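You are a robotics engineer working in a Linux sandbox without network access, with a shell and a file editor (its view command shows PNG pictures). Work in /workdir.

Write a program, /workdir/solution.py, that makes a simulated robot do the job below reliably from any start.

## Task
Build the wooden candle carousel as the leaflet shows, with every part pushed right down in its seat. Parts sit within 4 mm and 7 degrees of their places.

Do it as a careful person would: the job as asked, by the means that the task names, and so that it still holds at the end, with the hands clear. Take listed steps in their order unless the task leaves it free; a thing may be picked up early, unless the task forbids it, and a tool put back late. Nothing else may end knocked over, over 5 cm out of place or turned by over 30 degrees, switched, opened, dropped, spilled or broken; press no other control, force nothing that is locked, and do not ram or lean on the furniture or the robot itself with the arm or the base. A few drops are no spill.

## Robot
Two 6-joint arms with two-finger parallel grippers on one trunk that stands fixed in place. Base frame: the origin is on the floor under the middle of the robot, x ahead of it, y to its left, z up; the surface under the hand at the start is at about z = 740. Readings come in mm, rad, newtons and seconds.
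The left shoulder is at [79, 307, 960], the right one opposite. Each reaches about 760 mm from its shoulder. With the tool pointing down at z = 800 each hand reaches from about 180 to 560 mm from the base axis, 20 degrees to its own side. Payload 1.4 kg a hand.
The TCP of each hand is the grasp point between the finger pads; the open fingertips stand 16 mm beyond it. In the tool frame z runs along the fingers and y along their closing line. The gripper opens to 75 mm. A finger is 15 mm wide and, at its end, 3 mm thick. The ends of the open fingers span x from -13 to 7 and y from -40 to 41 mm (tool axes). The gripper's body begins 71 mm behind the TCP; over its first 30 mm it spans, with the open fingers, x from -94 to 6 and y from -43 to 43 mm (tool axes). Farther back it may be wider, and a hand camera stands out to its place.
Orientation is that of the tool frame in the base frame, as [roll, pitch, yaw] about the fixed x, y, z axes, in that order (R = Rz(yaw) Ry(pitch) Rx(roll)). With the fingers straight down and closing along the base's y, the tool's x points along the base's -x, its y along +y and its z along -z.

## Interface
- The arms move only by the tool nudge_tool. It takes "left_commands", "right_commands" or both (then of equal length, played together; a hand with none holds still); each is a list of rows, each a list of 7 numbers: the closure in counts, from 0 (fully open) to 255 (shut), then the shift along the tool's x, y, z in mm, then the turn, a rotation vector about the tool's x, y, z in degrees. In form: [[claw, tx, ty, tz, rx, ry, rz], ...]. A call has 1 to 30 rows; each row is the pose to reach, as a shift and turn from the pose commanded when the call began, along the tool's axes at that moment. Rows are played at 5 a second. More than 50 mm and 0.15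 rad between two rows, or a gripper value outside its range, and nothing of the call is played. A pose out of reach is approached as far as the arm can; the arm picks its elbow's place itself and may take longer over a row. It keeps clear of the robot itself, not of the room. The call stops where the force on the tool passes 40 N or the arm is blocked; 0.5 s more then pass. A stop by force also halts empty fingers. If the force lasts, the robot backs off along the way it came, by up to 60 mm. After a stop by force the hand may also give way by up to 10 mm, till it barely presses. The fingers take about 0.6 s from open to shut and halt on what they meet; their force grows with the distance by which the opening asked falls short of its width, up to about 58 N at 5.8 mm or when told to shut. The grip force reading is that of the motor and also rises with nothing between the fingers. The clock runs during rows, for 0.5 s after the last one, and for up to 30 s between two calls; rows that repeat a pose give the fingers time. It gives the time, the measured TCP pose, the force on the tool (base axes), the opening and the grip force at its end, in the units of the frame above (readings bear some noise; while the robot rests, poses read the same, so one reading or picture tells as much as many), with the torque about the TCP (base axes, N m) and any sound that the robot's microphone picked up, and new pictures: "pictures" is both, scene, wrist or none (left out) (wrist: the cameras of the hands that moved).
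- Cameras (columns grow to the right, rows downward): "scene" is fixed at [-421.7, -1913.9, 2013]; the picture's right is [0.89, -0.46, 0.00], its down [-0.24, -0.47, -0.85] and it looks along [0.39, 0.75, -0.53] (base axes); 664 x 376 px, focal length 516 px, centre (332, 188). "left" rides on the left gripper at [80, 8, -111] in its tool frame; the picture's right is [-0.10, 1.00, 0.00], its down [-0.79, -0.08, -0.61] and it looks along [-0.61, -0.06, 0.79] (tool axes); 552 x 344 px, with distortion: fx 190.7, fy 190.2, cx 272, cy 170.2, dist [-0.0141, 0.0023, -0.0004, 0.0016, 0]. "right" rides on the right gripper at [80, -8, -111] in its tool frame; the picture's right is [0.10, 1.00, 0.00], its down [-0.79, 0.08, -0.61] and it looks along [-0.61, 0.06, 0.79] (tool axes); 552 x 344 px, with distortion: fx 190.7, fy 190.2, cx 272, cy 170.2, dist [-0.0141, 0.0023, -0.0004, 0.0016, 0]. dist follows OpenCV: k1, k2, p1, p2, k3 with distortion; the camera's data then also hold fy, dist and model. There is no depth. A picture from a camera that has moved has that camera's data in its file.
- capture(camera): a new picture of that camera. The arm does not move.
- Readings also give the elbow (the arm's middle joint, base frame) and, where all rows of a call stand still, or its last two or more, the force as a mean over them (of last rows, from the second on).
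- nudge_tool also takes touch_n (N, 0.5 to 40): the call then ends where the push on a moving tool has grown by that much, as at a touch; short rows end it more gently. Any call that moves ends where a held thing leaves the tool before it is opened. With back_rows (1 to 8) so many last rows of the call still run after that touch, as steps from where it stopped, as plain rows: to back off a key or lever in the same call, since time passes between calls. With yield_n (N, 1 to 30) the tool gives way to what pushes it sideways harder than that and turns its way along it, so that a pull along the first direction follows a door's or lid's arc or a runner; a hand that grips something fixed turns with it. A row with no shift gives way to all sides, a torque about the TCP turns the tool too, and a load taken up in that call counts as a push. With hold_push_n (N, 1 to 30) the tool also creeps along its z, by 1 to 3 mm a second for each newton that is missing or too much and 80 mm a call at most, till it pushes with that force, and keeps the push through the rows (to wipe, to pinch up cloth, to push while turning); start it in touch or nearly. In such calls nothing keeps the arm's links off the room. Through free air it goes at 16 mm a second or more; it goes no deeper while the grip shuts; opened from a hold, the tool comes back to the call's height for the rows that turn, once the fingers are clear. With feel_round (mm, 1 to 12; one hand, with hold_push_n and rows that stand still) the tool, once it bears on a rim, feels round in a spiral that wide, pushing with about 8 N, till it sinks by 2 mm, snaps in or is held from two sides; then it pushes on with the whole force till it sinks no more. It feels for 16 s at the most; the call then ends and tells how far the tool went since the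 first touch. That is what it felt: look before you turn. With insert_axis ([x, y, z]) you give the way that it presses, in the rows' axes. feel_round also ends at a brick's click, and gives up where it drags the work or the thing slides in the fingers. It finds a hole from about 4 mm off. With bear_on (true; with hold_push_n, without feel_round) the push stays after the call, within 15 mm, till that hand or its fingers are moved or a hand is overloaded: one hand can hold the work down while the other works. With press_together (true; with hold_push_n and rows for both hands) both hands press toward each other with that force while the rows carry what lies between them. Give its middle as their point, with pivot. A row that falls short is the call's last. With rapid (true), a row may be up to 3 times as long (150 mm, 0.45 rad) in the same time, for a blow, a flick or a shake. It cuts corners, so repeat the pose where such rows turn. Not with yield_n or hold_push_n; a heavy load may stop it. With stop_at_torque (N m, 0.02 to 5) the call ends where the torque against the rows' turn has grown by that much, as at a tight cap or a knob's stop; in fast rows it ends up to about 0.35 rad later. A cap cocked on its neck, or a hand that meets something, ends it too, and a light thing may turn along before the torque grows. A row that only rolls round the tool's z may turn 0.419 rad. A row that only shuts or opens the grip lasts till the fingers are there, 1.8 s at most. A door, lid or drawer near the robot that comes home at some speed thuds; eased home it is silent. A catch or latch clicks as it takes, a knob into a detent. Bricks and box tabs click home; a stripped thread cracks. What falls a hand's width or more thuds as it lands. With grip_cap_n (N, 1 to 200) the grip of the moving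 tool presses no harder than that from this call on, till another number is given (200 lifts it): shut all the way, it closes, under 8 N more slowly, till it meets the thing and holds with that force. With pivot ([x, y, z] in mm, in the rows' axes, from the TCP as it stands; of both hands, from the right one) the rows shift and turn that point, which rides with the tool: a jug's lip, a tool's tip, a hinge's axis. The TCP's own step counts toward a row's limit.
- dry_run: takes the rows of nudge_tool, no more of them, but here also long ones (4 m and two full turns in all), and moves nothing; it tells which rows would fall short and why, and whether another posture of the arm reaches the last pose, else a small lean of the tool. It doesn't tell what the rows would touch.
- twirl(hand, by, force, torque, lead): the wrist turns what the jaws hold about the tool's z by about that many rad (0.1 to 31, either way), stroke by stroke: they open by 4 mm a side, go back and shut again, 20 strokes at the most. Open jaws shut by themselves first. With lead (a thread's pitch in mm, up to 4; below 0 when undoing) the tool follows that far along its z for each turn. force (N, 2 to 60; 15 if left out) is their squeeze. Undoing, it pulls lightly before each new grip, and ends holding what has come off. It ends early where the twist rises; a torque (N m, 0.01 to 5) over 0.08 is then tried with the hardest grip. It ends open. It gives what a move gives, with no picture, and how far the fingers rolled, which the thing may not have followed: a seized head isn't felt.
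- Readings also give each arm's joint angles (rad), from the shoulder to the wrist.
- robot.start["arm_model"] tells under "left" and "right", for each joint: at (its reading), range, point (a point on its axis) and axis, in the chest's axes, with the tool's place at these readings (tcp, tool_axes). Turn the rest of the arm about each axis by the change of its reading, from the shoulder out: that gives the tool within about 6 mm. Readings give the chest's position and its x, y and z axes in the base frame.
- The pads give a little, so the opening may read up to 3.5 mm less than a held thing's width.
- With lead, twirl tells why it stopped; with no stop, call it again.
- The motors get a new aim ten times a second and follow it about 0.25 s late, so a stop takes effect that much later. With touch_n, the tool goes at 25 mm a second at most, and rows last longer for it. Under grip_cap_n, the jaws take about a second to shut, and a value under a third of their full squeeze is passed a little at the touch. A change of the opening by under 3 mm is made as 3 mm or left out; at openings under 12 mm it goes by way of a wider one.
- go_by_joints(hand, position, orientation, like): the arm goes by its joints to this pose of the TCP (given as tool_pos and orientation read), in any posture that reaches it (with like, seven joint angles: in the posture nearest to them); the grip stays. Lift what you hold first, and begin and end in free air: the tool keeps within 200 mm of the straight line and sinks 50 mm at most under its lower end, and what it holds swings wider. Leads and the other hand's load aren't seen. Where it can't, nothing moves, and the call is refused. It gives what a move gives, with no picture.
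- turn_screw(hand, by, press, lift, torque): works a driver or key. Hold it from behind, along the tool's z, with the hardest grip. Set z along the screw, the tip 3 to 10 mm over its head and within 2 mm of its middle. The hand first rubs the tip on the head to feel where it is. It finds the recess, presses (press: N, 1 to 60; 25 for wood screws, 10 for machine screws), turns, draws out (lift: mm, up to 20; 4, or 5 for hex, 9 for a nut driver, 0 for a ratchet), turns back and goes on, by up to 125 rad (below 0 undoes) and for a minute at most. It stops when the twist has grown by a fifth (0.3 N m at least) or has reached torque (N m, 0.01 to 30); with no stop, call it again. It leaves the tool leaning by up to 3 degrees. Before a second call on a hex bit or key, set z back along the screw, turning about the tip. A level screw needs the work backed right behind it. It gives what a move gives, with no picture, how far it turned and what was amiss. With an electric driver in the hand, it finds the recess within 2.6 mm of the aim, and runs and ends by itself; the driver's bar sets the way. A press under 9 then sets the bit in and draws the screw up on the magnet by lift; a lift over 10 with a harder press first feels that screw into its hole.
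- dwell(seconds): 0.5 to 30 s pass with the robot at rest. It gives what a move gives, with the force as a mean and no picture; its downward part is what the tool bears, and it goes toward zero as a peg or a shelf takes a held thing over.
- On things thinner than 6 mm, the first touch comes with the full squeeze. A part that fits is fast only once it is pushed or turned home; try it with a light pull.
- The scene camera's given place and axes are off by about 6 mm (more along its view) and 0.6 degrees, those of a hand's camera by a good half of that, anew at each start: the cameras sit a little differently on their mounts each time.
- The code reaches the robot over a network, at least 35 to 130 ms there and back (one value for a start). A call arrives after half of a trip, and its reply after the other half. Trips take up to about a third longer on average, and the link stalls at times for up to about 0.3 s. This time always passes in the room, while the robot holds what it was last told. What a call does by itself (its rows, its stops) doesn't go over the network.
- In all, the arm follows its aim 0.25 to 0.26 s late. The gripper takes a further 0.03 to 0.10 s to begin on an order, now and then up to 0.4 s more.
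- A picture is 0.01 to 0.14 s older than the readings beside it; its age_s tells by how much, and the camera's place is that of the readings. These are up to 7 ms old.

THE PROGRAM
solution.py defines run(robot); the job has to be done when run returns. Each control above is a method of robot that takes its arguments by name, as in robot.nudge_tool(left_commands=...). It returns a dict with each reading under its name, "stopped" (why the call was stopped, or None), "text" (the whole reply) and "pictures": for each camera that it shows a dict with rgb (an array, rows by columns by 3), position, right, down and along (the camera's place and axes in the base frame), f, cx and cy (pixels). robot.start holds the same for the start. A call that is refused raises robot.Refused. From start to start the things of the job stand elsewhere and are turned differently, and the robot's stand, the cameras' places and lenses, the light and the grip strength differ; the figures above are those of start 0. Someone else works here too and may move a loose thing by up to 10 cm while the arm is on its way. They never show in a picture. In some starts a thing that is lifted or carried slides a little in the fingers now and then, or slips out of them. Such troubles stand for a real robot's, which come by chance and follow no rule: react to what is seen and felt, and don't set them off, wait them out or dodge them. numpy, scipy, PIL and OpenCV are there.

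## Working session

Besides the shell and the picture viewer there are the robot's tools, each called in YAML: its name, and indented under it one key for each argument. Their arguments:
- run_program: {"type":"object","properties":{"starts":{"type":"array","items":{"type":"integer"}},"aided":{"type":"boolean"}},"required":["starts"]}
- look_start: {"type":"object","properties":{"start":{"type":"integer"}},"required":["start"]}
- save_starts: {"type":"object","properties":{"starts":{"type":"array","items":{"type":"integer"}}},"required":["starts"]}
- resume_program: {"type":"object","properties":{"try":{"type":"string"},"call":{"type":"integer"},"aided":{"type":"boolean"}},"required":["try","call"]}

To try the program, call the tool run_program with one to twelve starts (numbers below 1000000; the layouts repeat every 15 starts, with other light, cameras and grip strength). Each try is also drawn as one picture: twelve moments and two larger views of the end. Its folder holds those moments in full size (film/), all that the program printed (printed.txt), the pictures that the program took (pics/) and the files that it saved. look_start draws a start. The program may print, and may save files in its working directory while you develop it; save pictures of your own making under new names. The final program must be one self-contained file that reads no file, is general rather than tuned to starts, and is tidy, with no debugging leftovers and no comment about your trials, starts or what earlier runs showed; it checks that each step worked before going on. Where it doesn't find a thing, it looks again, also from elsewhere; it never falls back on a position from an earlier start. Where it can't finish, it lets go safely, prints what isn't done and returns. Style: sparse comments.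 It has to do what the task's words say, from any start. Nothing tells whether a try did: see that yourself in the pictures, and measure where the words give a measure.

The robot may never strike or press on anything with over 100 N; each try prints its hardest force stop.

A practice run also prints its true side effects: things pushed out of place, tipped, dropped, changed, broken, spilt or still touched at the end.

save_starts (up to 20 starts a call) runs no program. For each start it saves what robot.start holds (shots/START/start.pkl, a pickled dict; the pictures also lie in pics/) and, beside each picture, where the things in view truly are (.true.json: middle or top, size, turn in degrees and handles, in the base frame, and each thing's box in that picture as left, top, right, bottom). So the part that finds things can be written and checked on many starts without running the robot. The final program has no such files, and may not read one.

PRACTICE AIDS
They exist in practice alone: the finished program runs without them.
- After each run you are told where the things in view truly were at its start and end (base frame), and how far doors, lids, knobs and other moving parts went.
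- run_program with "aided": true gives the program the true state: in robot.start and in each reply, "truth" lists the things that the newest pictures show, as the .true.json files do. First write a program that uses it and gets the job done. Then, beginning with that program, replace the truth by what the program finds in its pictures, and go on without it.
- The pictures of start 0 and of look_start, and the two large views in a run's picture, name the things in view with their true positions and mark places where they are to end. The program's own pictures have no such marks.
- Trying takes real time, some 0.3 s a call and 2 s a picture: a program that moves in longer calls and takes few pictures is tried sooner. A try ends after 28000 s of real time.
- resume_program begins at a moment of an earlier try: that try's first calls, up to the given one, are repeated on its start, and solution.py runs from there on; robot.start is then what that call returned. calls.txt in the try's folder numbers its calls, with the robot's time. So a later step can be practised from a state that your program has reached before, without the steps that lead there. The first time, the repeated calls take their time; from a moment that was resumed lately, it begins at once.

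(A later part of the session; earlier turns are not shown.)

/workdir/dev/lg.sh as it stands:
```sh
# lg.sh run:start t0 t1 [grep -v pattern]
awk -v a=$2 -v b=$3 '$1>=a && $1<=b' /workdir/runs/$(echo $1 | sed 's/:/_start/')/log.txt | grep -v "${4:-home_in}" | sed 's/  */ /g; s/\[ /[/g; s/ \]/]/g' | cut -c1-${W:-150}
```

run_program:
  starts: [2,3,4,5,6,8,9,10,11,12,13,14]
  aided: true

```text
start 2: the program ran to its end; ended at 1842 s after 1394 calls; force stops 0; side effects: none; picture: runs/036_start2/film.png
truly, at the start (base frame, mm): carousel base middle [564.0, -104.0, 758.0], turned -92.0 degrees; spindle middle [508.0, 168.0, 839.0], turned -90.0 degrees; white turntable middle [707.0, 346.0, 753.0], turned 21.0 degrees; green tree middle [468.0, 322.0, 771.0], turned -13.0 degrees; green tree middle [356.0, -63.0, 771.0], turned 40.0 degrees; green tree middle [406.0, 281.0, 771.0], turned 94.0 degrees; turned pillar middle [510.0, 220.0, 825.0], turned -90.0 degrees; turned pillar middle [510.0, 116.0, 825.0], turned -90.0 degrees; crossbar middle [563.0, -328.0, 747.0], turned 96.0 degrees; red hub middle [690.0, 133.0, 759.0], turned 26.0 degrees; vane middle [475.0, -290.0, 769.0], turned -160.0 degrees; vane middle [389.0, -294.0, 747.0], turned 65.0 degrees; vane middle [658.0, -291.0, 747.0], turned 109.0 degrees; vane middle [546.0, -496.0, 747.0], turned -148.0 degrees; vane middle [634.0, -429.0, 747.0], turned -99.0 degrees; vane middle [373.0, -418.0, 751.0], turned 165.0 degrees
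truly, at the end (base frame, mm): carousel base middle [494.0, -95.0, 758.0], turned -93.0 degrees; white turntable middle [494.0, -94.0, 797.0], turned 38.0 degrees; green tree middle [506.0, -61.0, 815.0], turned -43.0 degrees; green tree middle [460.0, -98.0, 816.0], turned 95.0 degrees; turned pillar middle [490.0, -172.0, 821.0], turned -119.0 degrees; turned pillar middle [498.0, -16.0, 821.0], turned -82.0 degrees; crossbar middle [494.0, -94.0, 887.0], turned -93.0 degrees; red hub middle [495.0, -92.0, 931.0], turned -70.0 degrees; vane middle [445.0, -51.0, 928.0], turned 140.0 degrees; vane middle [544.0, -133.0, 929.0], turned -40.0 degrees; vane middle [506.0, -28.0, 928.0], turned 80.0 degrees; vane middle [555.0, -70.0, 928.0], turned 20.0 degrees; vane middle [484.0, -155.0, 929.0], turned -100.0 degrees; vane middle [434.0, -114.0, 929.0], turned -160.0 degrees; red candle middle [434.0, -140.0, 794.0], turned -146.0 degrees; red candle middle [438.0, -43.0, 794.0], turned -60.0 degrees
The carousel is built.

start 3: the program ran to its end; ended at 1990 s after 1527 calls; force stops 0; side effects: none; picture: runs/036_start3/film.png
truly, at the start (base frame, mm): carousel base middle [475.0, -100.0, 758.0], turned -90.0 degrees; spindle middle [461.0, 157.0, 839.0], turned -92.0 degrees; white turntable middle [605.0, 68.0, 753.0], turned -85.0 degrees; green tree middle [313.0, 302.0, 771.0], turned 157.0 degrees; green tree middle [555.0, 305.0, 771.0], turned -62.0 degrees; green tree middle [352.0, 174.0, 771.0], turned 43.0 degrees; turned pillar middle [465.0, 209.0, 825.0], turned -92.0 degrees; turned pillar middle [462.0, 105.0, 825.0], turned -92.0 degrees; crossbar middle [571.0, -394.0, 747.0], turned -84.0 degrees; red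 hub middle [762.0, 191.0, 759.0], turned 136.0 degrees; vane middle [628.0, -133.0, 747.0], turned -103.0 degrees; vane middle [405.0, -266.0, 769.0], turned -115.0 degrees; vane middle [317.0, -34.0, 747.0], turned 113.0 degrees; vane middle [503.0, -299.0, 747.0], turned -102.0 degrees; vane middle [592.0, -443.0, 757.0], turned 166.0 degrees; vane middle [326.0, -390.0, 751.0], turned 128.0 degrees
truly, at the end (base frame, mm): carousel base middle [473.0, -99.0, 758.0], turned -90.0 degrees; spindle middle [473.0, -98.0, 839.0], turned -57.0 degrees; white turntable middle [472.0, -99.0, 797.0], turned 34.0 degrees; green tree middle [438.0, -101.0, 816.0], turned 138.0 degrees; turned pillar middle [473.0, -177.0, 821.0], turned -121.0 degrees; turned pillar middle [474.0, -21.0, 821.0], turned -98.0 degrees; crossbar middle [474.0, -99.0, 887.0], turned 90.0 degrees; red hub middle [757.0, 187.0, 769.0], turned 135.0 degrees; vane middle [628.0, -133.0, 747.0], turned -103.0 degrees; vane middle [405.0, -266.0, 769.0], turned -115.0 degrees; vane middle [317.0, -34.0, 747.0], turned 113.0 degrees; vane middle [503.0, -299.0, 747.0], turned -102.0 degrees; vane middle [305.0, -214.0, 747.0], turned -144.0 degrees; vane middle [326.0, -390.0, 751.0], turned 128.0 degrees; red candle middle [415.0, -50.0, 794.0], turned -100.0 degrees; red candle middle [414.0, -148.0, 794.0], turned -124.0 degrees
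Not done: hub (1), vane (6)

start 4: the program ran to its end; ended at 2050 s after 1215 calls; force stops 0; side effects: none; picture: runs/036_start4/film.png
truly, at the start (base frame, mm): carousel base middle [452.0, -183.0, 758.0], turned 179.0 degrees; spindle middle [458.0, 68.0, 839.0], turned -90.0 degrees; white turntable middle [580.0, 33.0, 753.0], turned 79.0 degrees; green tree middle [379.0, 255.0, 771.0], turned -6.0 degrees; green tree middle [635.0, -92.0, 771.0], turned -11.0 degrees; green tree middle [349.0, -8.0, 771.0], turned 135.0 degrees; turned pillar middle [460.0, 120.0, 825.0], turned -90.0 degrees; turned pillar middle [460.0, 16.0, 825.0], turned -90.0 degrees; crossbar middle [561.0, -472.0, 747.0], turned -72.0 degrees; red hub middle [633.0, 168.0, 759.0], turned 47.0 degrees; vane middle [324.0, -376.0, 747.0], turned -4.0 degrees; vane middle [476.0, -367.0, 747.0], turned -105.0 degrees; vane middle [507.0, -627.0, 747.0], turned 75.0 degrees; vane middle [591.0, -547.0, 756.0], turned 104.0 degrees; vane middle [364.0, -499.0, 751.0], turned -105.0 degrees; vane middle [572.0, -457.0, 753.0], turned -170.0 degrees
truly, at the end (base frame, mm): carousel base middle [329.0, -192.0, 758.0], turned 172.0 degrees; spindle middle [329.0, -192.0, 839.0], turned -109.0 degrees; white turntable middle [329.0, -192.0, 797.0], turned 87.0 degrees; green tree middle [311.0, -220.0, 816.0], turned 15.0 degrees; green tree middle [677.0, -67.0, 750.0], turned -144.0 degrees; green tree middle [314.0, -162.0, 816.0], turned 112.0 degrees; turned pillar middle [252.0, -181.0, 821.0], turned -69.0 degrees; turned pillar middle [406.0, -204.0, 821.0], turned -160.0 degrees; crossbar middle [329.0, -193.0, 887.0], turned -9.0 degrees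; red hub middle [330.0, -191.0, 932.0], turned 14.0 degrees; vane middle [376.0, -146.0, 925.0], turned 44.0 degrees; vane middle [476.0, -367.0, 747.0], turned -105.0 degrees; vane middle [605.0, -304.0, 747.0], turned 138.0 degrees; vane middle [364.0, -499.0, 751.0], turned -105.0 degrees; vane middle [585.0, -70.0, 747.0], turned -177.0 degrees; red candle middle [385.0, -142.0, 794.0], turned -129.0 degrees
stopped by file

start 5: the program ran to its end; ended at 1417 s after 1064 calls; force stops 0; side effects: none; picture: runs/036_start5/film.png
truly, at the start (base frame, mm): carousel base middle [558.0, -143.0, 758.0], turned -93.0 degrees; spindle middle [464.0, 106.0, 839.0], turned -97.0 degrees; white turntable middle [587.0, 97.0, 753.0], turned -102.0 degrees; green tree middle [560.0, 303.0, 771.0], turned -78.0 degrees; green tree middle [434.0, 296.0, 771.0], turned -93.0 degrees; green tree middle [496.0, 298.0, 771.0], turned 7.0 degrees; turned pillar middle [473.0, 157.0, 825.0], turned -97.0 degrees; turned pillar middle [460.0, 54.0, 825.0], turned -97.0 degrees; crossbar middle [651.0, -495.0, 747.0], turned -25.0 degrees; red hub middle [699.0, 280.0, 759.0], turned -108.0 degrees; vane middle [357.0, -355.0, 747.0], turned 57.0 degrees; vane middle [631.0, -319.0, 747.0], turned 68.0 degrees; vane middle [480.0, -443.0, 768.0], turned -5.0 degrees; vane middle [476.0, -490.0, 768.0], turned -5.0 degrees; vane middle [410.0, -568.0, 769.0], turned -74.0 degrees; vane middle [558.0, -586.0, 747.0], turned -19.0 degrees
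truly, at the end (base frame, mm): carousel base middle [314.0, -143.0, 758.0], turned -93.0 degrees; spindle middle [314.0, -142.0, 839.0], turned -80.0 degrees; white turntable middle [314.0, -142.0, 797.0], turned -41.0 degrees; green tree middle [347.0, -148.0, 815.0], turned 162.0 degrees; green tree middle [303.0, -110.0, 815.0], turned -132.0 degrees; green tree middle [291.0, -167.0, 816.0], turned -13.0 degrees; turned pillar middle [309.0, -221.0, 821.0], turned -73.0 degrees; turned pillar middle [318.0, -65.0, 821.0], turned -114.0 degrees; crossbar middle [313.0, -142.0, 887.0], turned 87.0 degrees; red hub middle [315.0, -141.0, 931.0], turned 134.0 degrees; vane middle [377.0, -159.0, 928.0], turned -16.0 degrees; vane middle [253.0, -123.0, 929.0], turned 164.0 degrees; vane middle [269.0, -186.0, 929.0], turned -136.0 degrees; vane middle [362.0, -96.0, 928.0], turned 44.0 degrees; vane middle [331.0, -203.0, 929.0], turned -76.0 degrees; vane middle [300.0, -79.0, 928.0], turned 104.0 degrees
The carousel is built.

start 6: the program ran to its end; ended at 2013 s after 1463 calls; force stops 0; side effects: wj mill vane2 is still touched; wj mill vane1 is still touched; picture: runs/036_start6/film.png
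truly, at the start (base frame, mm): carousel base middle [525.0, 50.0, 758.0], turned -90.0 degrees; spindle middle [517.0, 315.0, 839.0], turned -93.0 degrees; white turntable middle [636.0, 277.0, 753.0], turned -106.0 degrees; green tree middle [600.0, 442.0, 771.0], turned 91.0 degrees; green tree middle [408.0, 190.0, 771.0], turned 172.0 degrees; green tree middle [353.0, -19.0, 771.0], turned 96.0 degrees; turned pillar middle [522.0, 367.0, 825.0], turned -93.0 degrees; turned pillar middle [517.0, 263.0, 825.0], turned -93.0 degrees; crossbar middle [296.0, -258.0, 747.0], turned 119.0 degrees; red hub middle [296.0, 282.0, 759.0], turned -117.0 degrees; vane middle [665.0, 25.0, 747.0], turned 75.0 degrees; vane middle [367.0, -84.0, 747.0], turned -31.0 degrees; vane middle [647.0, -102.0, 747.0], turned -27.0 degrees; vane middle [618.0, -270.0, 747.0], turned 151.0 degrees; vane middle [494.0, -400.0, 769.0], turned 36.0 degrees; vane middle [604.0, -391.0, 751.0], turned -126.0 degrees
truly, at the end (base frame, mm): carousel base middle [462.0, 61.0, 758.0], turned -95.0 degrees; spindle middle [462.0, 60.0, 839.0], turned 130.0 degrees; white turntable middle [462.0, 61.0, 797.0], turned 69.0 degrees; green tree middle [436.0, 39.0, 815.0], turned 102.0 degrees; green tree middle [494.0, 48.0, 815.0], turned 13.0 degrees; green tree middle [457.0, 94.0, 816.0], turned 13.0 degrees; turned pillar middle [456.0, -17.0, 821.0], turned -85.0 degrees; turned pillar middle [469.0, 139.0, 821.0], turned -129.0 degrees; crossbar middle [463.0, 61.0, 887.0], turned 85.0 degrees; red hub middle [462.0, 59.0, 931.0], turned 147.0 degrees; vane middle [434.0, 117.0, 932.0], turned 116.0 degrees; vane middle [491.0, 2.0, 924.0], turned -63.0 degrees; vane middle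 [622.0, -147.0, 751.0], turned -9.0 degrees; vane middle [427.0, 6.0, 926.0], turned -124.0 degrees; vane middle [527.0, 56.0, 927.0], turned -3.0 degrees; vane middle [604.0, -391.0, 751.0], turned -126.0 degrees
stopped by file

start 8: the program ran to its end; ended at 1612 s after 1209 calls; force stops 0; side effects: none; picture: runs/036_start8/film.png
truly, at the start (base frame, mm): carousel base middle [477.0, -37.0, 758.0], turned -90.0 degrees; spindle middle [459.0, 207.0, 839.0], turned -89.0 degrees; white turntable middle [680.0, 203.0, 753.0], turned -176.0 degrees; green tree middle [408.0, 377.0, 771.0], turned 147.0 degrees; green tree middle [457.0, 375.0, 771.0], turned 130.0 degrees; green tree middle [512.0, 419.0, 771.0], turned -84.0 degrees; turned pillar middle [460.0, 259.0, 825.0], turned -89.0 degrees; turned pillar middle [462.0, 155.0, 825.0], turned -89.0 degrees; crossbar middle [612.0, -278.0, 747.0], turned -89.0 degrees; red hub middle [580.0, 386.0, 759.0], turned 101.0 degrees; vane middle [669.0, -115.0, 747.0], turned -113.0 degrees; vane middle [609.0, -281.0, 760.0], turned 122.0 degrees; vane middle [594.0, -447.0, 747.0], turned 46.0 degrees; vane middle [397.0, -359.0, 747.0], turned -115.0 degrees; vane middle [402.0, -233.0, 751.0], turned -174.0 degrees; vane middle [480.0, -468.0, 769.0], turned 166.0 degrees
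truly, at the end (base frame, mm): carousel base middle [328.0, -62.0, 758.0], turned -84.0 degrees; white turntable middle [328.0, -62.0, 797.0], turned 166.0 degrees; green tree middle [336.0, -30.0, 816.0], turned 55.0 degrees; green tree middle [353.0, -86.0, 815.0], turned 133.0 degrees; turned pillar middle [336.0, -140.0, 821.0], turned -99.0 degrees; turned pillar middle [319.0, 15.0, 821.0], turned -134.0 degrees; crossbar middle [327.0, -63.0, 887.0], turned 96.0 degrees; red hub middle [328.0, -64.0, 931.0], turned 43.0 degrees; vane middle [372.0, -111.0, 927.0], turned -47.0 degrees; vane middle [265.0, -79.0, 929.0], turned -167.0 degrees; vane middle [347.0, -3.0, 929.0], turned 73.0 degrees; vane middle [391.0, -50.0, 928.0], turned 13.0 degrees; vane middle [284.0, -17.0, 929.0], turned 133.0 degrees; vane middle [309.0, -126.0, 928.0], turned -107.0 degrees; red candle middle [275.0, -117.0, 794.0], turned -175.0 degrees; red candle middle [265.0, -20.0, 794.0], turned -96.0 degrees
The carousel is built.

start 9: the program ran to its end; ended at 1974 s after 1104 calls; force stops 0; side effects: none; picture: runs/036_start9/film.png
truly, at the start (base frame, mm): carousel base middle [519.0, 14.0, 758.0], turned -99.0 degrees; spindle middle [358.0, 282.0, 839.0], turned -91.0 degrees; white turntable middle [495.0, 217.0, 753.0], turned -79.0 degrees; green tree middle [442.0, 433.0, 771.0], turned -113.0 degrees; green tree middle [574.0, 394.0, 771.0], turned -58.0 degrees; green tree middle [307.0, 65.0, 771.0], turned -138.0 degrees; turned pillar middle [361.0, 334.0, 825.0], turned -91.0 degrees; turned pillar middle [359.0, 230.0, 825.0], turned -91.0 degrees; crossbar middle [659.0, -373.0, 747.0], turned -106.0 degrees; red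 hub middle [642.0, 294.0, 759.0], turned -123.0 degrees; vane middle [321.0, -51.0, 747.0], turned -73.0 degrees; vane middle [595.0, -165.0, 747.0], turned 107.0 degrees; vane middle [608.0, -289.0, 751.0], turned 110.0 degrees; vane middle [346.0, -275.0, 747.0], turned -120.0 degrees; vane middle [350.0, -400.0, 751.0], turned 39.0 degrees; vane middle [478.0, -406.0, 754.0], turned 104.0 degrees
truly, at the end (base frame, mm): carousel base middle [463.0, 27.0, 758.0], turned -98.0 degrees; spindle middle [461.0, 27.0, 839.0], turned -109.0 degrees; white turntable middle [462.0, 27.0, 797.0], turned -24.0 degrees; green tree middle [441.0, 54.0, 815.0], turned -110.0 degrees; green tree middle [447.0, -4.0, 815.0], turned -161.0 degrees; turned pillar middle [452.0, -50.0, 821.0], turned -139.0 degrees; turned pillar middle [473.0, 104.0, 821.0], turned -149.0 degrees; crossbar middle [566.0, -404.0, 747.0], turned -110.0 degrees; red hub middle [499.0, 176.0, 759.0], turned -59.0 degrees; vane middle [321.0, -51.0, 747.0], turned -73.0 degrees; vane middle [595.0, -165.0, 747.0], turned 107.0 degrees; vane middle [542.0, -246.0, 747.0], turned -20.0 degrees; vane middle [346.0, -275.0, 747.0], turned -120.0 degrees; vane middle [350.0, -400.0, 751.0], turned 39.0 degrees; vane middle [478.0, -406.0, 754.0], turned 104.0 degrees; red candle middle [398.0, -13.0, 794.0], turned -156.0 degrees
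stopped by file

start 10: the program ran to its end; ended at 1848 s after 1350 calls; force stops 0; side effects: none; picture: runs/036_start10/film.png
truly, at the start (base frame, mm): carousel base middle [531.0, 46.0, 758.0], turned -88.0 degrees; spindle middle [508.0, 318.0, 839.0], turned -90.0 degrees; white turntable middle [631.0, 325.0, 753.0], turned -5.0 degrees; green tree middle [490.0, 178.0, 771.0], turned 79.0 degrees; green tree middle [371.0, 324.0, 771.0], turned -60.0 degrees; green tree middle [465.0, 469.0, 771.0], turned -55.0 degrees; turned pillar middle [510.0, 370.0, 825.0], turned -90.0 degrees; turned pillar middle [510.0, 266.0, 825.0], turned -90.0 degrees; crossbar middle [699.0, -282.0, 747.0], turned 11.0 degrees; red hub middle [672.0, 506.0, 759.0], turned 89.0 degrees; vane middle [359.0, 76.0, 747.0], turned 158.0 degrees; vane middle [379.0, -117.0, 747.0], turned 73.0 degrees; vane middle [377.0, -294.0, 747.0], turned -174.0 degrees; vane middle [525.0, -295.0, 768.0], turned -1.0 degrees; vane middle [648.0, -143.0, 747.0], turned 111.0 degrees; vane middle [591.0, -370.0, 751.0], turned 164.0 degrees
truly, at the end (base frame, mm): carousel base middle [532.0, 46.0, 758.0], turned -88.0 degrees; spindle middle [533.0, 45.0, 839.0], turned -99.0 degrees; white turntable middle [532.0, 46.0, 797.0], turned -36.0 degrees; green tree middle [566.0, 42.0, 815.0], turned 140.0 degrees; green tree middle [512.0, 18.0, 816.0], turned -87.0 degrees; green tree middle [518.0, 76.0, 816.0], turned -7.0 degrees; turned pillar middle [535.0, -32.0, 821.0], turned -99.0 degrees; turned pillar middle [529.0, 124.0, 821.0], turned -109.0 degrees; crossbar middle [532.0, 46.0, 887.0], turned -88.0 degrees; red hub middle [534.0,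 45.0, 931.0], turned -111.0 degrees; vane middle [545.0, -19.0, 928.0], turned -81.0 degrees; vane middle [485.0, 4.0, 929.0], turned -141.0 degrees; vane middle [595.0, 22.0, 927.0], turned -21.0 degrees; vane middle [524.0, 108.0, 929.0], turned 99.0 degrees; vane middle [474.0, 67.0, 930.0], turned 159.0 degrees; vane middle [584.0, 86.0, 928.0], turned 39.0 degrees
The carousel is built.

start 11: the program ran to its end; ended at 2050 s after 1465 calls; force stops 0; side effects: none; picture: runs/036_start11/film.png
truly, at the start (base frame, mm): carousel base middle [475.0, 200.0, 758.0], turned -90.0 degrees; spindle middle [473.0, 460.0, 839.0], turned -86.0 degrees; white turntable middle [269.0, 619.0, 753.0], turned 81.0 degrees; green tree middle [320.0, 492.0, 750.0], turned 138.0 degrees; green tree middle [637.0, 253.0, 771.0], turned 128.0 degrees; green tree middle [413.0, 629.0, 771.0], turned -137.0 degrees; turned pillar middle [467.0, 511.0, 825.0], turned -86.0 degrees; turned pillar middle [475.0, 408.0, 825.0], turned -86.0 degrees; crossbar middle [638.0, -42.0, 747.0], turned -91.0 degrees; red hub middle [636.0, 403.0, 759.0], turned 71.0 degrees; vane middle [626.0, 153.0, 747.0], turned 48.0 degrees; vane middle [293.0, 81.0, 747.0], turned 142.0 degrees; vane middle [456.0, -52.0, 768.0], turned 1.0 degrees; vane middle [320.0, -10.0, 747.0], turned 134.0 degrees; vane middle [419.0, 62.0, 768.0], turned -176.0 degrees; vane middle [640.0, -114.0, 761.0], turned 129.0 degrees
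truly, at the end (base frame, mm): carousel base middle [357.0, 204.0, 758.0], turned -82.0 degrees; spindle middle [356.0, 204.0, 839.0], turned -153.0 degrees; white turntable middle [357.0, 204.0, 797.0], turned -32.0 degrees; green tree middle [391.0, 203.0, 816.0], turned 0.0 degrees; green tree middle [339.0, 175.0, 816.0], turned 132.0 degrees; green tree middle [341.0, 234.0, 815.0], turned 104.0 degrees; turned pillar middle [367.0, 126.0, 821.0], turned -115.0 degrees; turned pillar middle [346.0, 281.0, 821.0], turned -91.0 degrees; crossbar middle [356.0, 204.0, 887.0], turned -82.0 degrees; red hub middle [355.0, 204.0, 931.0], turned 57.0 degrees; vane middle [412.0, 234.0, 929.0], turned 27.0 degrees; vane middle [300.0, 239.0, 927.0], turned 147.0 degrees; vane middle [351.0, 140.0, 929.0], turned -93.0 degrees; vane middle [297.0, 175.0, 928.0], turned -153.0 degrees; vane middle [358.0, 269.0, 928.0], turned 87.0 degrees; vane middle [409.0, 169.0, 930.0], turned -33.0 degrees
The carousel is built.

start 12: the program ran to its end; ended at 1750 s after 1239 calls; force stops 0; side effects: wj mill vane1 is still touched; picture: runs/036_start12/film.png
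truly, at the start (base frame, mm): carousel base middle [449.0, -198.0, 758.0], turned -76.0 degrees; spindle middle [475.0, 65.0, 839.0], turned -89.0 degrees; white turntable middle [570.0, -9.0, 753.0], turned -90.0 degrees; green tree middle [496.0, 212.0, 771.0], turned -11.0 degrees; green tree middle [338.0, 107.0, 771.0], turned -1.0 degrees; green tree middle [563.0, 192.0, 771.0], turned -109.0 degrees; turned pillar middle [476.0, 117.0, 825.0], turned -89.0 degrees; turned pillar middle [478.0, 13.0, 825.0], turned -89.0 degrees; crossbar middle [566.0, -474.0, 747.0], turned -76.0 degrees; red hub middle [651.0, 140.0, 759.0], turned 49.0 degrees; vane middle [342.0, -391.0, 748.0], turned 32.0 degrees; vane middle [617.0, -613.0, 747.0], turned -116.0 degrees; vane middle [544.0, -407.0, 761.0], turned -15.0 degrees; vane middle [644.0, -479.0, 747.0], turned -101.0 degrees; vane middle [446.0, -676.0, 751.0], turned -35.0 degrees; vane middle [340.0, -575.0, 751.0], turned 37.0 degrees
truly, at the end (base frame, mm): carousel base middle [333.0, -184.0, 758.0], turned -76.0 degrees; spindle middle [335.0, -183.0, 839.0], turned -40.0 degrees; white turntable middle [334.0, -184.0, 797.0], turned -5.0 degrees; green tree middle [331.0, -218.0, 816.0], turned 17.0 degrees; green tree middle [306.0, -164.0, 816.0], turned 53.0 degrees; green tree middle [365.0, -169.0, 815.0], turned -173.0 degrees; turned pillar middle [353.0, -260.0, 822.0], turned -88.0 degrees; turned pillar middle [315.0, -108.0, 822.0], turned -128.0 degrees; crossbar middle [335.0, -183.0, 887.0], turned 104.0 degrees; red hub middle [338.0, -182.0, 931.0], turned 16.0 degrees; vane middle [223.0, -442.0, 751.0], turned -52.0 degrees; vane middle [625.0, -616.0, 787.0], turned -104.0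 degrees; vane middle [400.0, -197.0, 924.0], turned -14.0 degrees; vane middle [355.0, -244.0, 928.0], turned -74.0 degrees; vane middle [320.0, -120.0, 929.0], turned 106.0 degrees; vane middle [382.0, -136.0, 925.0], turned 46.0 degrees
stopped by file

start 13: the program ran to its end; ended at 1853 s after 1377 calls; force stops 0; side effects: none; picture: runs/036_start13/film.png
truly, at the start (base frame, mm): carousel base middle [559.0, -83.0, 758.0], turned -97.0 degrees; spindle middle [429.0, 171.0, 839.0], turned -106.0 degrees; white turntable middle [573.0, 104.0, 753.0], turned -86.0 degrees; green tree middle [541.0, 347.0, 771.0], turned -25.0 degrees; green tree middle [700.0, 94.0, 771.0], turned -88.0 degrees; green tree middle [504.0, 278.0, 771.0], turned 22.0 degrees; turned pillar middle [446.0, 220.0, 825.0], turned -106.0 degrees; turned pillar middle [417.0, 121.0, 825.0], turned -106.0 degrees; crossbar middle [607.0, -336.0, 747.0], turned -87.0 degrees; red hub middle [764.0, 186.0, 759.0], turned -162.0 degrees; vane middle [666.0, -367.0, 747.0], turned -101.0 degrees; vane middle [504.0, -296.0, 768.0], turned 3.0 degrees; vane middle [561.0, -415.0, 754.0], turned -20.0 degrees; vane middle [470.0, -583.0, 747.0], turned -110.0 degrees; vane middle [371.0, -341.0, 747.0], turned 45.0 degrees; vane middle [512.0, -488.0, 768.0], turned 3.0 degrees
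truly, at the end (base frame, mm): carousel base middle [350.0, -93.0, 758.0], turned -97.0 degrees; spindle middle [351.0, -92.0, 839.0], turned -104.0 degrees; white turntable middle [350.0, -92.0, 797.0], turned -41.0 degrees; green tree middle [339.0, -60.0, 816.0], turned -85.0 degrees; green tree middle [384.0, -98.0, 815.0], turned 142.0 degrees; green tree middle [328.0, -118.0, 816.0], turned 79.0 degrees; turned pillar middle [341.0, -170.0, 821.0], turned -130.0 degrees; turned pillar middle [359.0, -15.0, 821.0], turned -127.0 degrees; crossbar middle [350.0, -93.0, 887.0], turned 83.0 degrees; red hub middle [352.0, -91.0, 931.0], turned 91.0 degrees; vane middle [321.0, -148.0, 930.0], turned -119.0 degrees; vane middle [383.0, -35.0, 927.0], turned 61.0 degrees; vane middle [288.0, -93.0, 930.0], turned -179.0 degrees; vane middle [319.0, -36.0, 928.0], turned 121.0 degrees; vane middle [417.0, -90.0, 927.0], turned 1.0 degrees; vane middle [386.0, -146.0, 928.0], turned -59.0 degrees
The carousel is built.

start 14: the program ran to its end; ended at 2183 s after 1521 calls; force stops 0; side effects: none; picture: runs/036_start14/film.png
truly, at the start (base frame, mm): carousel base middle [514.0, -135.0, 758.0], turned -104.0 degrees; spindle middle [509.0, 126.0, 839.0], turned -92.0 degrees; white turntable middle [606.0, 73.0, 753.0], turned 91.0 degrees; green tree middle [423.0, 286.0, 771.0], turned -100.0 degrees; green tree middle [328.0, 200.0, 771.0], turned -76.0 degrees; green tree middle [333.0, -66.0, 771.0], turned 69.0 degrees; turned pillar middle [512.0, 178.0, 825.0], turned -92.0 degrees; turned pillar middle [509.0, 74.0, 825.0], turned -92.0 degrees; crossbar middle [550.0, -400.0, 747.0], turned -90.0 degrees; red hub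 middle [705.0, 182.0, 759.0], turned 144.0 degrees; vane middle [508.0, -325.0, 747.0], turned 64.0 degrees; vane middle [337.0, -379.0, 747.0], turned -87.0 degrees; vane middle [620.0, -368.0, 747.0], turned 7.0 degrees; vane middle [561.0, -527.0, 747.0], turned -47.0 degrees; vane middle [349.0, -504.0, 751.0], turned 61.0 degrees; vane middle [400.0, -627.0, 751.0], turned 98.0 degrees
truly, at the end (base frame, mm): carousel base middle [460.0, -131.0, 758.0], turned -98.0 degrees; spindle middle [459.0, -130.0, 839.0], turned -79.0 degrees; white turntable middle [459.0, -131.0, 797.0], turned 118.0 degrees; green tree middle [489.0, -115.0, 816.0], turned -52.0 degrees; green tree middle [457.0, -164.0, 816.0], turned -70.0 degrees; green tree middle [430.0, -113.0, 815.0], turned 117.0 degrees; turned pillar middle [448.0, -208.0, 821.0], turned -120.0 degrees; turned pillar middle [471.0, -54.0, 821.0], turned -111.0 degrees; crossbar middle [460.0, -131.0, 887.0], turned 81.0 degrees; red hub middle [458.0, -129.0, 931.0], turned -135.0 degrees; vane middle [396.0, -145.0, 927.0], turned -165.0 degrees; vane middle [413.0, -83.0, 925.0], turned 135.0 degrees; vane middle [520.0, -112.0, 930.0], turned 15.0 degrees; vane middle [475.0, -66.0, 927.0], turned 75.0 degrees; vane middle [548.0, -173.0, 769.0], turned 162.0 degrees; vane middle [442.0, -191.0, 930.0], turned -105.0 degrees
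stopped by file
```

```bash
cd /workdir; cat > dev/sum.sh <<'E'
# sum.sh run starts...
r=$1; shift
for n in $@; do f=/workdir/runs/${r}_start$n/log.txt; echo "== $n $(grep '## ck' $f | tail -1 | cut -c1-50) resync $(grep -c resync $f)"
awk '/ seat [a-z]/{p=$3; if(p!=q){printf "%s@%d ", substr(p,1,4), $1; q=p}} /TROUBLE/{s=$0; sub(/.*TROUBLE (Trouble)?/,"",s); printf "[%d %s] ", $1, substr(s,3,22)} / drag /{printf "drag@%d ",$1} /forgotten/{printf "FORGOT@%d ",$1} /Traceback/{printf "TB "} END{print ""}' $f; done
E
sh dev/sum.sh 036 2 3 4 5 6 8 9 10 11 12 13 14
```

```text
== 2 1813.9 ## ck 31 cpu 229 real 3367 rss 240 341 resync 7
spin@163 turn@233 tree@297 pill@566 cand@700 cros@986 [1124 a thing had to be look] hub@1153 vane@1212 
== 3 1946.3 ## ck 29 cpu 285 real 4024 rss 238 357 resync 12
spin@136 turn@204 tree@290 pill@524 cand@673 cros@984 [1161 the hole wasn't found"] [1446 the hole wasn't found"] [1565 a thing had to be look] [1583 opped('stopped in row ] [1625 the fingers missed')] drag@1627 drag@1663 [1682 a thing had to be look] drag@1684 FORGOT@1747 
== 4 2050.1 ## ck 36 cpu 798 real 4344 rss 240 350 resync 1
spin@163 turn@235 tree@307 [454 opped('stopped in row ] [461 a thing had to be look] [753 a thing had to be look] pill@1348 cand@1484 cros@1836 hub@1944 vane@2012 
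== 5 1398.2 ## ck 22 cpu 187 real 2550 rss 241 349 resync 1
spin@172 turn@237 tree@297 pill@530 cand@666 cros@903 hub@991 vane@1045 
== 6 2012.8 ## ck 42 cpu 275 real 4019 rss 189 347 resync 10
spin@183 turn@290 tree@349 pill@610 cand@765 cros@1151 hub@1253 vane@1324 [1368 the grasp doesn't suit] [1385 a thing had to be look] [1423 the fingers missed')] [1458 the fingers missed')] [1488 the fingers missed')] [1527 the fingers missed')] [1897 a thing had to be look] [1921 a thing had to be look] [2012 opped('out of reach')] 
== 8 1595.2 ## ck 34 cpu 228 real 2956 rss 235 350 resync 1
spin@158 turn@221 tree@283 pill@483 cand@617 drag@898 [911 a thing had to be look] drag@913 [924 the thing has moved')] drag@926 drag@952 [1011 opped('out of reach')] cros@1012 hub@1113 [1150 the grasp doesn't suit] vane@1168 
== 9 1973.3 ## ck 37 cpu 780 real 4202 rss 201 347 resync 3
spin@167 turn@244 tree@314 [455 opped('stopped in row ] [463 a thing had to be look] [810 a thing had to be look] pill@1356 cand@1510 drag@1790 drag@1871 drag@1944 
== 10 1822.6 ## ck 32 cpu 243 real 3586 rss 244 344 resync 4
spin@128 turn@242 tree@299 pill@539 cand@690 cros@989 hub@1116 vane@1182 [1672 a thing had to be look] 
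== 11 2014.8 ## ck 32 cpu 238 real 3611 rss 239 347 resync 13
spin@174 turn@248 tree@315 pill@662 cand@807 drag@1133 drag@1183 cros@1433 hub@1558 vane@1623 
== 12 1749.8 ## ck 39 cpu 277 real 3196 rss 216 353 resync 3
spin@161 turn@227 tree@309 pill@558 cand@710 [973 no place to set it dow] [975 no place to set it dow] [991 a thing had to be look] cros@1019 hub@1112 [1210 a thing had to be look] vane@1233 [1322 a thing had to be look] [1330 a thing had to be look] [1348 a thing had to be look] [1469 a thing had to be look] [1749 the thing isn't in the] 
== 13 1829.8 ## ck 41 cpu 254 real 3463 rss 241 344 resync 0
spin@171 turn@245 tree@306 pill@565 cand@683 drag@946 cros@1028 [1104 opped('stopped in row ] [1131 opped('stopped in row ] [1151 a thing had to be look] [1174 opped('stopped in row ] [1216 a thing had to be look] hub@1235 vane@1284 [1773 a thing had to be look] 
== 14 2171.8 ## ck 41 cpu 341 real 4248 rss 234 354 resync 9
spin@164 turn@263 tree@323 pill@522 cand@680 [761 opped('out of reach')] cros@975 [1141 opped('the arm fell sh] [1324 a thing had to be look] hub@1351 vane@1407 [1781 a thing had to be look] [1923 a thing had to be look] [1987 a thing had to be look] [2040 fit()] [2133 it has left its seat')] [2171 a thing had to be look] 
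```

```bash
cd /workdir && W=170 sh dev/lg.sh 036:4 425 640 'home_in\|## ck' | head -40; echo; W=170 sh dev/lg.sh 036:9 425 480 'home_in\|## ck' | head -20; grep -h "stopped in row" runs/036_start*/log.txt | grep TROUBLE | cut -c1-200
```

```text
 425.5 see#38 v84,85 base 0.56 tree* 0.49 spin 0.81 turn 0.70 tree 0.86
 425.5 eased [0.7 -0. 0.] [-0.5 0.2 0.4] Fz 0.7 w 23.0
 429.9 see#39 v86,87 base 0.57 spin 0.83 turn 0.67 tree 0.81 tree 0.85
 429.9 released [0.6 -0. 0.4] [-0.3 0.1 0.3] Fz -3.2 w 40.9
 429.9 direct right c3.8 w15 at [-8. -4. 51.] tilt 52->53 from [636. -84. 740.] to [365. -190. 786.]
 429.9 grasp tree right c3.8 w15 at [-8. -4. 51.] tilt 52->53 from [636. -84. 740.] to [365. -190. 786.]
 442.6 see#40 v88 tree 0.77
 444.3 see#41 v89 tree 0.79
 452.4 at grasp [-0.7 0.4 -1.1 0.5 0.3 0.5]
 454.4 REPLY ['stopped in row 5 (right hand): the held thing left the tool; the commanded pose is now the measured one']
 454.4 TROUBLE Stopped('stopped in row 5 (right hand): the held thing left the tool; the commanded pose is now the measured one')
 457.9 direct right c3.8 w15 at [-8. -4. 51.] tilt 52->53 from [636. -85. 740.] to [365. -190. 786.]
 457.9 grasp tree right c3.8 w15 at [-8. -4. 51.] tilt 52->53 from [636. -85. 740.] to [365. -190. 786.]
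 461.3 see#42 v90 tree 0.13
 461.3 look for tree [636.2 -85.3 770.7]
 461.3 found 0 0.69 [676.4 -60.8 750.7]
 461.3 see#43 v90 tree 0.70
 461.3 TROUBLE Trouble('a thing had to be looked for')
 463.9 direct none
 463.9 spun none
 463.9 fetch none
 478.5 see#44 v91,92 tree 0.69
 478.5 direct none
 478.5 spun none
 478.5 fetch none
 478.5 grasp candle right c1.3 w14 at [2. 0. 46.] tilt 45->45 from [463. -31. 742.] to [521. -54. 740.]
 512.3 see#45 v93 rack 0.81 pill 0.46 cand 0.72 cand 0.74
 514.4 see#46 v94 rack 0.79 pill 0.66 cand 0.82 cand 0.76
 519.5 at grasp [-0.1 -0. -0.3 0.1 0.5 0.1]
 521.9 width 12.9 of 13.7
 523.5 see#47 v95 cand* 0.77
 523.5 in hand [-0.2 0.2 -0.8 -0.2 -1.2 -0.1] 12.6
 523.5 set down candle [521.1 -54.1 740.] -4.0
 527.5 see#48 v96 rack 0.83 cand* 0.65 pill 0.62
 535.9 see#49 v97 rack 0.83 cand 0.72 pill 0.66 cand 0.66
 535.9 direct none
 535.9 spun none
 535.9 fetch none
 535.9 grasp candle right c1.0 w14 at [1. -1. 54.] tilt 30->30 from [520. -56. 740.] to [485. -106. 740.]
 567.8 see#50 v98 rack 0.83 cand 0.70 pill 0.65 cand 0.67

 425.7 see#37 v82,83 base 0.57 tree* 0.48 spin 0.80 turn 0.68 tree 0.72
 425.7 entered? [-0. 0.2 -7.7] [2.4 0.5 -2.4] Fz 0.1 w 23.2
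 427.9 pressed [-1.1 -2. -2.3] [-0.1 -0.2 -0.5] Fz 9.8 w 23.2
 429.2 see#38 v84,85 base 0.54 tree* 0.49 spin 0.80 turn 0.71 tree 0.70
 429.2 eased [0.5 -0.3 0.3] [1.3 -0.3 -0.8] Fz 0.6 w 23.2
 433.9 see#39 v86,87 base 0.57 spin 0.75 turn 0.70 tree 0.68 tree 0.73
 433.9 released [0.1 0.3 0.1] [0.7 0.1 -0.8] Fz -5.7 w 41.2
 433.9 direct left c3.7 w15 at [-8. 2. 51.] tilt 53->53 from [571. 380. 739.] to [486. 17. 785.]
 433.9 grasp tree left c3.7 w15 at [-8. 2. 51.] tilt 53->53 from [571. 380. 739.] to [486. 17. 785.]
 448.7 see#40 v88 hub 0.62 tree 0.73
 450.4 see#41 v89 hub 0.56 tree 0.80
 453.5 at grasp [-0.6 0.4 -0.6 -0.1 0.2 -0.]
 455.0 REPLY ['stopped in row 2 (left hand): the held thing left the tool; the commanded pose is now the measured one']
 455.0 TROUBLE Stopped('stopped in row 2 (left hand): the held thing left the tool; the commanded pose is now the measured one')
 458.4 direct left c3.7 w15 at [-8. 2. 51.] tilt 53->53 from [571. 381. 739.] to [486. 17. 785.]
 458.4 grasp tree left c3.7 w15 at [-8. 2. 51.] tilt 53->53 from [571. 381. 739.] to [486. 17. 785.]
 463.5 see#42 v90 hub 0.61 tree 0.03
 463.5 look for tree [571.3 380.9 770.3]
 463.5 found 0 0.68 [633.1 323.8 750.3]
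 463.5 see#43 v90 tree 0.66
1104.9 TROUBLE Stopped('stopped in row 5 (left hand): the held thing left the tool; the commanded pose is now the measured one')
1131.3 TROUBLE Stopped('stopped in row 5 (left hand): the held thing left the tool; the commanded pose is now the measured one')
1174.7 TROUBLE Stopped('stopped in row 1 (left hand): the held thing left the tool; the commanded pose is now the measured one')
1583.7 TROUBLE Stopped('stopped in row 3 (left hand): the held thing left the tool; the commanded pose is now the measured one')
 454.4 TROUBLE Stopped('stopped in row 5 (right hand): the held thing left the tool; the commanded pose is now the measured one')
 455.0 TROUBLE Stopped('stopped in row 2 (left hand): the held thing left the tool; the commanded pose is now the measured one')
```

```bash
cd /workdir && grep -h -A5 "grasp tree.* w15" runs/036_start*/log.txt | grep "grasp tree\|width\|TROUBLE" | cut -c1-110; for n in 2 3 4 5 6 8 10 11 12 13 14; do echo == $n; grep -A12 "grasp hub" runs/036_start$n/log.txt | grep "grasp hub\|width\|TROUBLE\|at grasp\|in hand" | sed 's/  */ /g' | cut -c1-120 | head -14; done
```

```text
 401.4 grasp tree right c3.6 w15 at [-9. -2. 50.] tilt 60->59 from [493. 179. 740.] to [566.  32. 786.]
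 579.3 grasp tree right c4.7 w15 at [10.  0. 50.] tilt 38->61 from [ 264. -246.  755.] to [387. 215. 785.]
 349.9 grasp tree left c2.9 w15 at [-8.  2. 51.] tilt 53->54 from [485. 215. 740.] to [ 291. -189.  785.]
 450.3 grasp tree left c2.9 w15 at [-8.  2. 51.] tilt 53->53 from [553. 195. 740.] to [ 354. -168.  786.]
 279.2 grasp tree left c3.2 w15 at [-4.  8. 51.] tilt 52->52 from [494. 280. 740.] to [361. -64. 785.]
 430.2 grasp tree right c3.5 w15 at [-5. -8. 50.] tilt 60->59 from [413. 286. 740.] to [ 483. -142.  786.]
 429.9 grasp tree right c3.8 w15 at [-8. -4. 51.] tilt 52->53 from [636. -84. 740.] to [ 365. -190.  786.]
 457.9 grasp tree right c3.8 w15 at [-8. -4. 51.] tilt 52->53 from [636. -85. 740.] to [ 365. -190.  786.]
 461.3 TROUBLE Trouble('a thing had to be looked for')
 335.5 grasp tree left c2.5 w15 at [-9.  0. 51.] tilt 53->53 from [495. 309. 740.] to [ 288. -139.  786.]
 430.7 grasp tree left c2.8 w15 at [-9.  0. 51.] tilt 53->53 from [558. 315. 740.] to [ 354. -129.  785.]
 507.9 grasp tree left c2.9 w15 at [-7.  2. 53.] tilt 45->44 from [628. 420. 740.] to [453.  23. 785.]
 380.2 grasp tree left c3.9 w15 at [-9. -2. 50.] tilt 60->59 from [513. 418. 740.] to [351. -84. 786.]
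 433.9 grasp tree left c3.7 w15 at [-8.  2. 51.] tilt 53->53 from [571. 380. 739.] to [486.  17. 785.]
 458.4 grasp tree left c3.7 w15 at [-8.  2. 51.] tilt 53->53 from [571. 381. 739.] to [486.  17. 785.]
 463.5 TROUBLE Trouble('a thing had to be looked for')
== 2
1074.5 grasp hub left c3.8 w16 at [-1. 3. 36.] tilt 45->45 from [687. 127. 740.] to [365. 81. 740.]
1100.3 at grasp [-0.2 -0.2 -0.2 -1. 0.6 -0.8]
1102.7 width 16.6 of 16.2
1104.2 in hand [ 0.2 0.3 -1.4 -0.7 -0.1 -1. ] 16.6
1125.7 grasp hub right c1.2 w18 at [-5. 0. 35.] tilt 30->30 from [365. 80. 741.] to [490. -99. 912.]
1149.0 at grasp [-1. -0.4 -1.3 0.2 0.1 -0.1]
1151.5 width 16.6 of 18.0
1153.1 in hand [ 0.3 0. -0.8 -0. -0.4 0.1] 16.6
1499.5 grasp hub right c3.5 w14 at [-2. 4. 42.] tilt 32->34 from [ 489. -100. 913.] to [ 489. -100. 913.]
1515.0 at grasp [-0.6 -0. 0.4 -0.2 0.3 -0. ]
1518.0 width 13.4 of 13.8
1524.9 grasp hub right c3.5 w14 at [-3. 5. 42.] tilt 37->41 from [ 490. -101. 913.] to [ 490. -101. 913.]
1542.7 at grasp [ 0.5 0.3 1. -0.6 0. -0.3]
1545.5 width 15.7 of 13.8
== 3
1545.5 grasp hub left c6.2 w14 at [-6. 6. 39.] tilt 60->60 from [754. 193. 740.] to [619. 282. 740.]
1565.1 TROUBLE Trouble('a thing had to be looked for')
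1566.8 grasp hub left c5.8 w14 at [-4. 7. 39.] tilt 60->60 from [754. 194. 740.] to [605. 212. 740.]
1582.0 at grasp [ 0.2 -0. 0.5 -1.1 0. -1. ]
1583.7 TROUBLE Stopped('stopped in row 3 (left hand): the held thing left the tool; the commanded pose is now the measur
1586.8 grasp hub left c6.0 w14 at [-4. 7. 39.] tilt 60->60 from [753. 194. 740.] to [312. 76. 740.]
1610.6 at grasp [-1.6 0.2 -2.6 0.5 0.3 -0.1]
1613.2 width 0.0 of 13.8
1625.6 TROUBLE Trouble('the fingers missed')
== 4
 716.0 grasp hub left c3.0 w18 at [-5. 5. 34.] tilt 38->38 from [631. 174. 740.] to [314. 94. 740.]
 753.8 TROUBLE Trouble('a thing had to be looked for')
 756.2 grasp hub left c3.7 w17 at [-3. 1. 36.] tilt 45->45 from [687. 142. 740.] to [591. 235. 740.]
 801.9 at grasp [ 0.5 0.4 0.7 -0.4 -0.3 -0.1]
 804.5 width 16.5 of 16.8
 806.1 in hand [-0.9 0.8 -1.1 -0.6 -0.7 -0.2] 16.8
1018.0 grasp hub left c2.4 w18 at [-5. 3. 35.] tilt 30->30 from [590. 237. 740.] to [586. 205. 740.]
1064.2 at grasp [-0.2 -0.3 -0.5 -0.5 0. -0. ]
1066.6 width 16.8 of 18.0
1068.2 in hand [ 1.1 -0.5 0.1 -0.8 -0.5 0.2] 16.8
1078.9 grasp hub left c2.4 w18 at [-5. 3. 35.] tilt 30->30 from [585. 207. 740.] to [573. 197. 740.]
1127.2 at grasp [-0.2 0.1 -1. -0.8 0.6 -0.2]
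1129.9 width 16.5 of 18.0
1131.5 in hand [ 0.8 -0.4 -0.2 -0.3 -0.1 -0.1] 16.5
== 5
 958.0 grasp hub left c2.6 w18 at [-5. 5. 34.] tilt 38->38 from [697. 295. 740.] to [ 322. -136. 912.]
 987.5 at grasp [ 1.2 0.8 -0. -0.6 0.2 -0.1]
 989.8 width 16.6 of 18.0
 991.4 in hand [ 0.8 -0.6 0. -0.6 -0.6 -0.5] 16.6
1310.8 grasp hub right c3.5 w14 at [-2. -4. 42.] tilt 28->26 from [ 322. -136. 913.] to [ 322. -136. 913.]
1338.6 at grasp [ 1.8 1.1 2.8 0.2 -0.4 0.3]
1341.4 width 15.6 of 13.8
== 6
1223.2 grasp hub left c1.5 w18 at [-5. -1. 35.] tilt 30->30 from [317. 271. 741.] to [476. 47. 912.]
1248.9 at grasp [-0.7 -0.2 -0.1 0.4 0.2 -0.2]
1251.3 width 16.6 of 18.0
1253.0 in hand [-0.2 0.1 -0.1 0.7 -0. -0. ] 16.6
1370.6 grasp hub left c0.6 w18 at [-10. 0. 24.] tilt 86->87 from [478. 47. 913.] to [478. 47. 913.]
1385.5 TROUBLE Trouble('a thing had to be looked for')
1387.6 grasp hub left c0.6 w18 at [-10. -3. 24.] tilt 86->88 from [477. 47. 913.] to [477. 47. 913.]
1416.0 at grasp [ 0.1 1. 2.2 0.6 -1.6 0.2]
1419.9 width 0.0 of 18.0
1423.7 TROUBLE Trouble('the fingers missed')
1427.1 grasp hub left c0.4 w18 at [-10. -3. 24.] tilt 87->87 from [477. 45. 912.] to [477. 45. 912.]
1450.1 at grasp [-0.3 -0.2 2. 0.6 -1.6 0.9]
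1454.2 width 0.0 of 18.0
1458.4 TROUBLE Trouble('the fingers missed')
== 8
1083.8 grasp hub left c1.2 w18 at [-5. 0. 35.] tilt 30->30 from [579. 386. 740.] to [326. -62. 912.]
1109.6 at grasp [ 0.5 -0.5 -0.1 0.3 -0.1 0. ]
1111.9 width 16.8 of 18.0
1113.5 in hand [ 0.8 0. -0.5 0.6 -0.9 -0.1] 16.8
== 10
1063.2 grasp hub left c3.6 w15 at [-4. 0. 35.] tilt 53->52 from [673. 506. 740.] to [364. 489. 740.]
1086.5 at grasp [0.4 0. 0.4 0.4 0.1 0.2]
1088.7 width 16.8 of 15.3
1090.3 in hand [-0.8 0.1 -1.3 0.2 -0.1 0.4] 16.8
1102.4 grasp hub left c1.2 w18 at [-5. 5. 34.] tilt 37->38 from [363. 486. 740.] to [536. 47. 911.]
1112.8 at grasp [-0.6 0.9 -1.4 0.2 0.1 -0.1]
1115.0 width 16.8 of 18.0
1116.6 in hand [-0.3 0.5 -0.9 -0.1 -0.3 0. ] 16.8
1262.0 grasp hub right c2.6 w14 at [-8. 5. 38.] tilt 72->68 from [533. 49. 913.] to [533. 49. 913.]
1282.8 at grasp [-0.4 0.5 0.5 0.3 -0.6 -0.2]
1285.7 width 15.6 of 13.8
1474.0 grasp hub left c3.4 w14 at [-4. 7. 39.] tilt 62->60 from [534. 48. 913.] to [534. 48. 913.]
1492.0 at grasp [-0.3 -0.3 -0.8 0.1 -0.1 0. ]
1495.0 width 15.2 of 13.8
== 11
1522.7 grasp hub left c1.2 w18 at [-5. 5. 34.] tilt 38->38 from [630. 413. 740.] to [355. 210. 911.]
1554.3 at grasp [ 0.5 1.1 -3. 0.7 0.9 -0.3]
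1556.7 width 16.7 of 18.0
1558.3 in hand [ 0.3 -0.2 -3.2 0.2 0. -0.5] 16.7
== 12
1084.1 grasp hub left c1.5 w18 at [-5. 5. 34.] tilt 38->38 from [640. 145. 740.] to [ 324. -181. 912.]
1108.2 at grasp [-0.3 0.5 0.1 -0.3 0.2 -0.2]
1110.6 width 16.6 of 18.0
1112.2 in hand [-0.3 0.5 -0.1 -0.4 -0.1 -0.1] 16.6
== 13
1073.4 grasp hub left c5.2 w14 at [-4. 7. 39.] tilt 60->60 from [753. 189. 740.] to [603. 178. 740.]
1101.4 at grasp [-0.2 0.5 -0.2 0.5 0.5 -0.2]
1103.6 width 13.1 of 13.8
1104.9 TROUBLE Stopped('stopped in row 5 (left hand): the held thing left the tool; the commanded pose is now the measur
1109.5 grasp hub left c5.1 w14 at [-4. 7. 39.] tilt 60->60 from [754. 188. 741.] to [546. 307. 740.]
1127.0 at grasp [ 0.8 -0.5 1.6 -0.2 -0.3 0.3]
1129.5 width 14.7 of 13.8
1131.3 TROUBLE Stopped('stopped in row 5 (left hand): the held thing left the tool; the commanded pose is now the measur
1136.0 grasp hub left c5.2 w14 at [-8. 2. 39.] tilt 60->60 from [750. 189. 741.] to [567. 270. 740.]
1151.0 TROUBLE Trouble('a thing had to be looked for')
1152.7 grasp hub left c4.8 w14 at [-8. 0. 39.] tilt 60->60 from [750. 190. 741.] to [589. 264. 740.]
1172.4 at grasp [ 0.3 -0.2 0.4 0.4 -0.1 0.3]
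1174.7 TROUBLE Stopped('stopped in row 1 (left hand): the held thing left the tool; the commanded pose is now the measur
1177.8 grasp hub left c4.7 w14 at [-8. 0. 39.] tilt 60->60 from [750. 190. 741.] to [619. 272. 740.]
== 14
1267.3 grasp hub left c4.0 w17 at [-3. 1. 36.] tilt 45->45 from [695. 184. 740.] to [354. 116. 740.]
1300.4 at grasp [-1.1 0. -0.9 -0.6 -0.1 -0.3]
1302.8 width 16.6 of 16.9
1304.5 in hand [-1. 0.4 -1.7 -0.5 -0.3 0.1] 16.6
1326.4 grasp hub right c1.2 w18 at [-2. -7. 34.] tilt 37->38 from [353. 117. 741.] to [ 452. -131. 912.]
1347.8 at grasp [ 0.3 -0.3 -1. -0.2 -0.1 -0.1]
1350.2 width 16.6 of 18.0
1351.9 in hand [ 0.5 2.1 -0. 0.6 0.4 -0. ] 16.6
1572.6 grasp hub right c3.6 w14 at [-2. -4. 42.] tilt 26->30 from [ 453. -128. 914.] to [ 453. -128. 914.]
1594.5 at grasp [-0.4 0.2 -0.2 -0. -0.1 0. ]
1597.7 width 12.7 of 13.8
1605.7 grasp hub right c3.5 w14 at [-6. 0. 42.] tilt 34->33 from [ 455. -129. 914.] to [ 455. -129. 914.]
1619.9 at grasp [-0.5 0.4 0.5 -0.4 -0.4 -0.2]
1622.9 width 15.1 of 13.8
```

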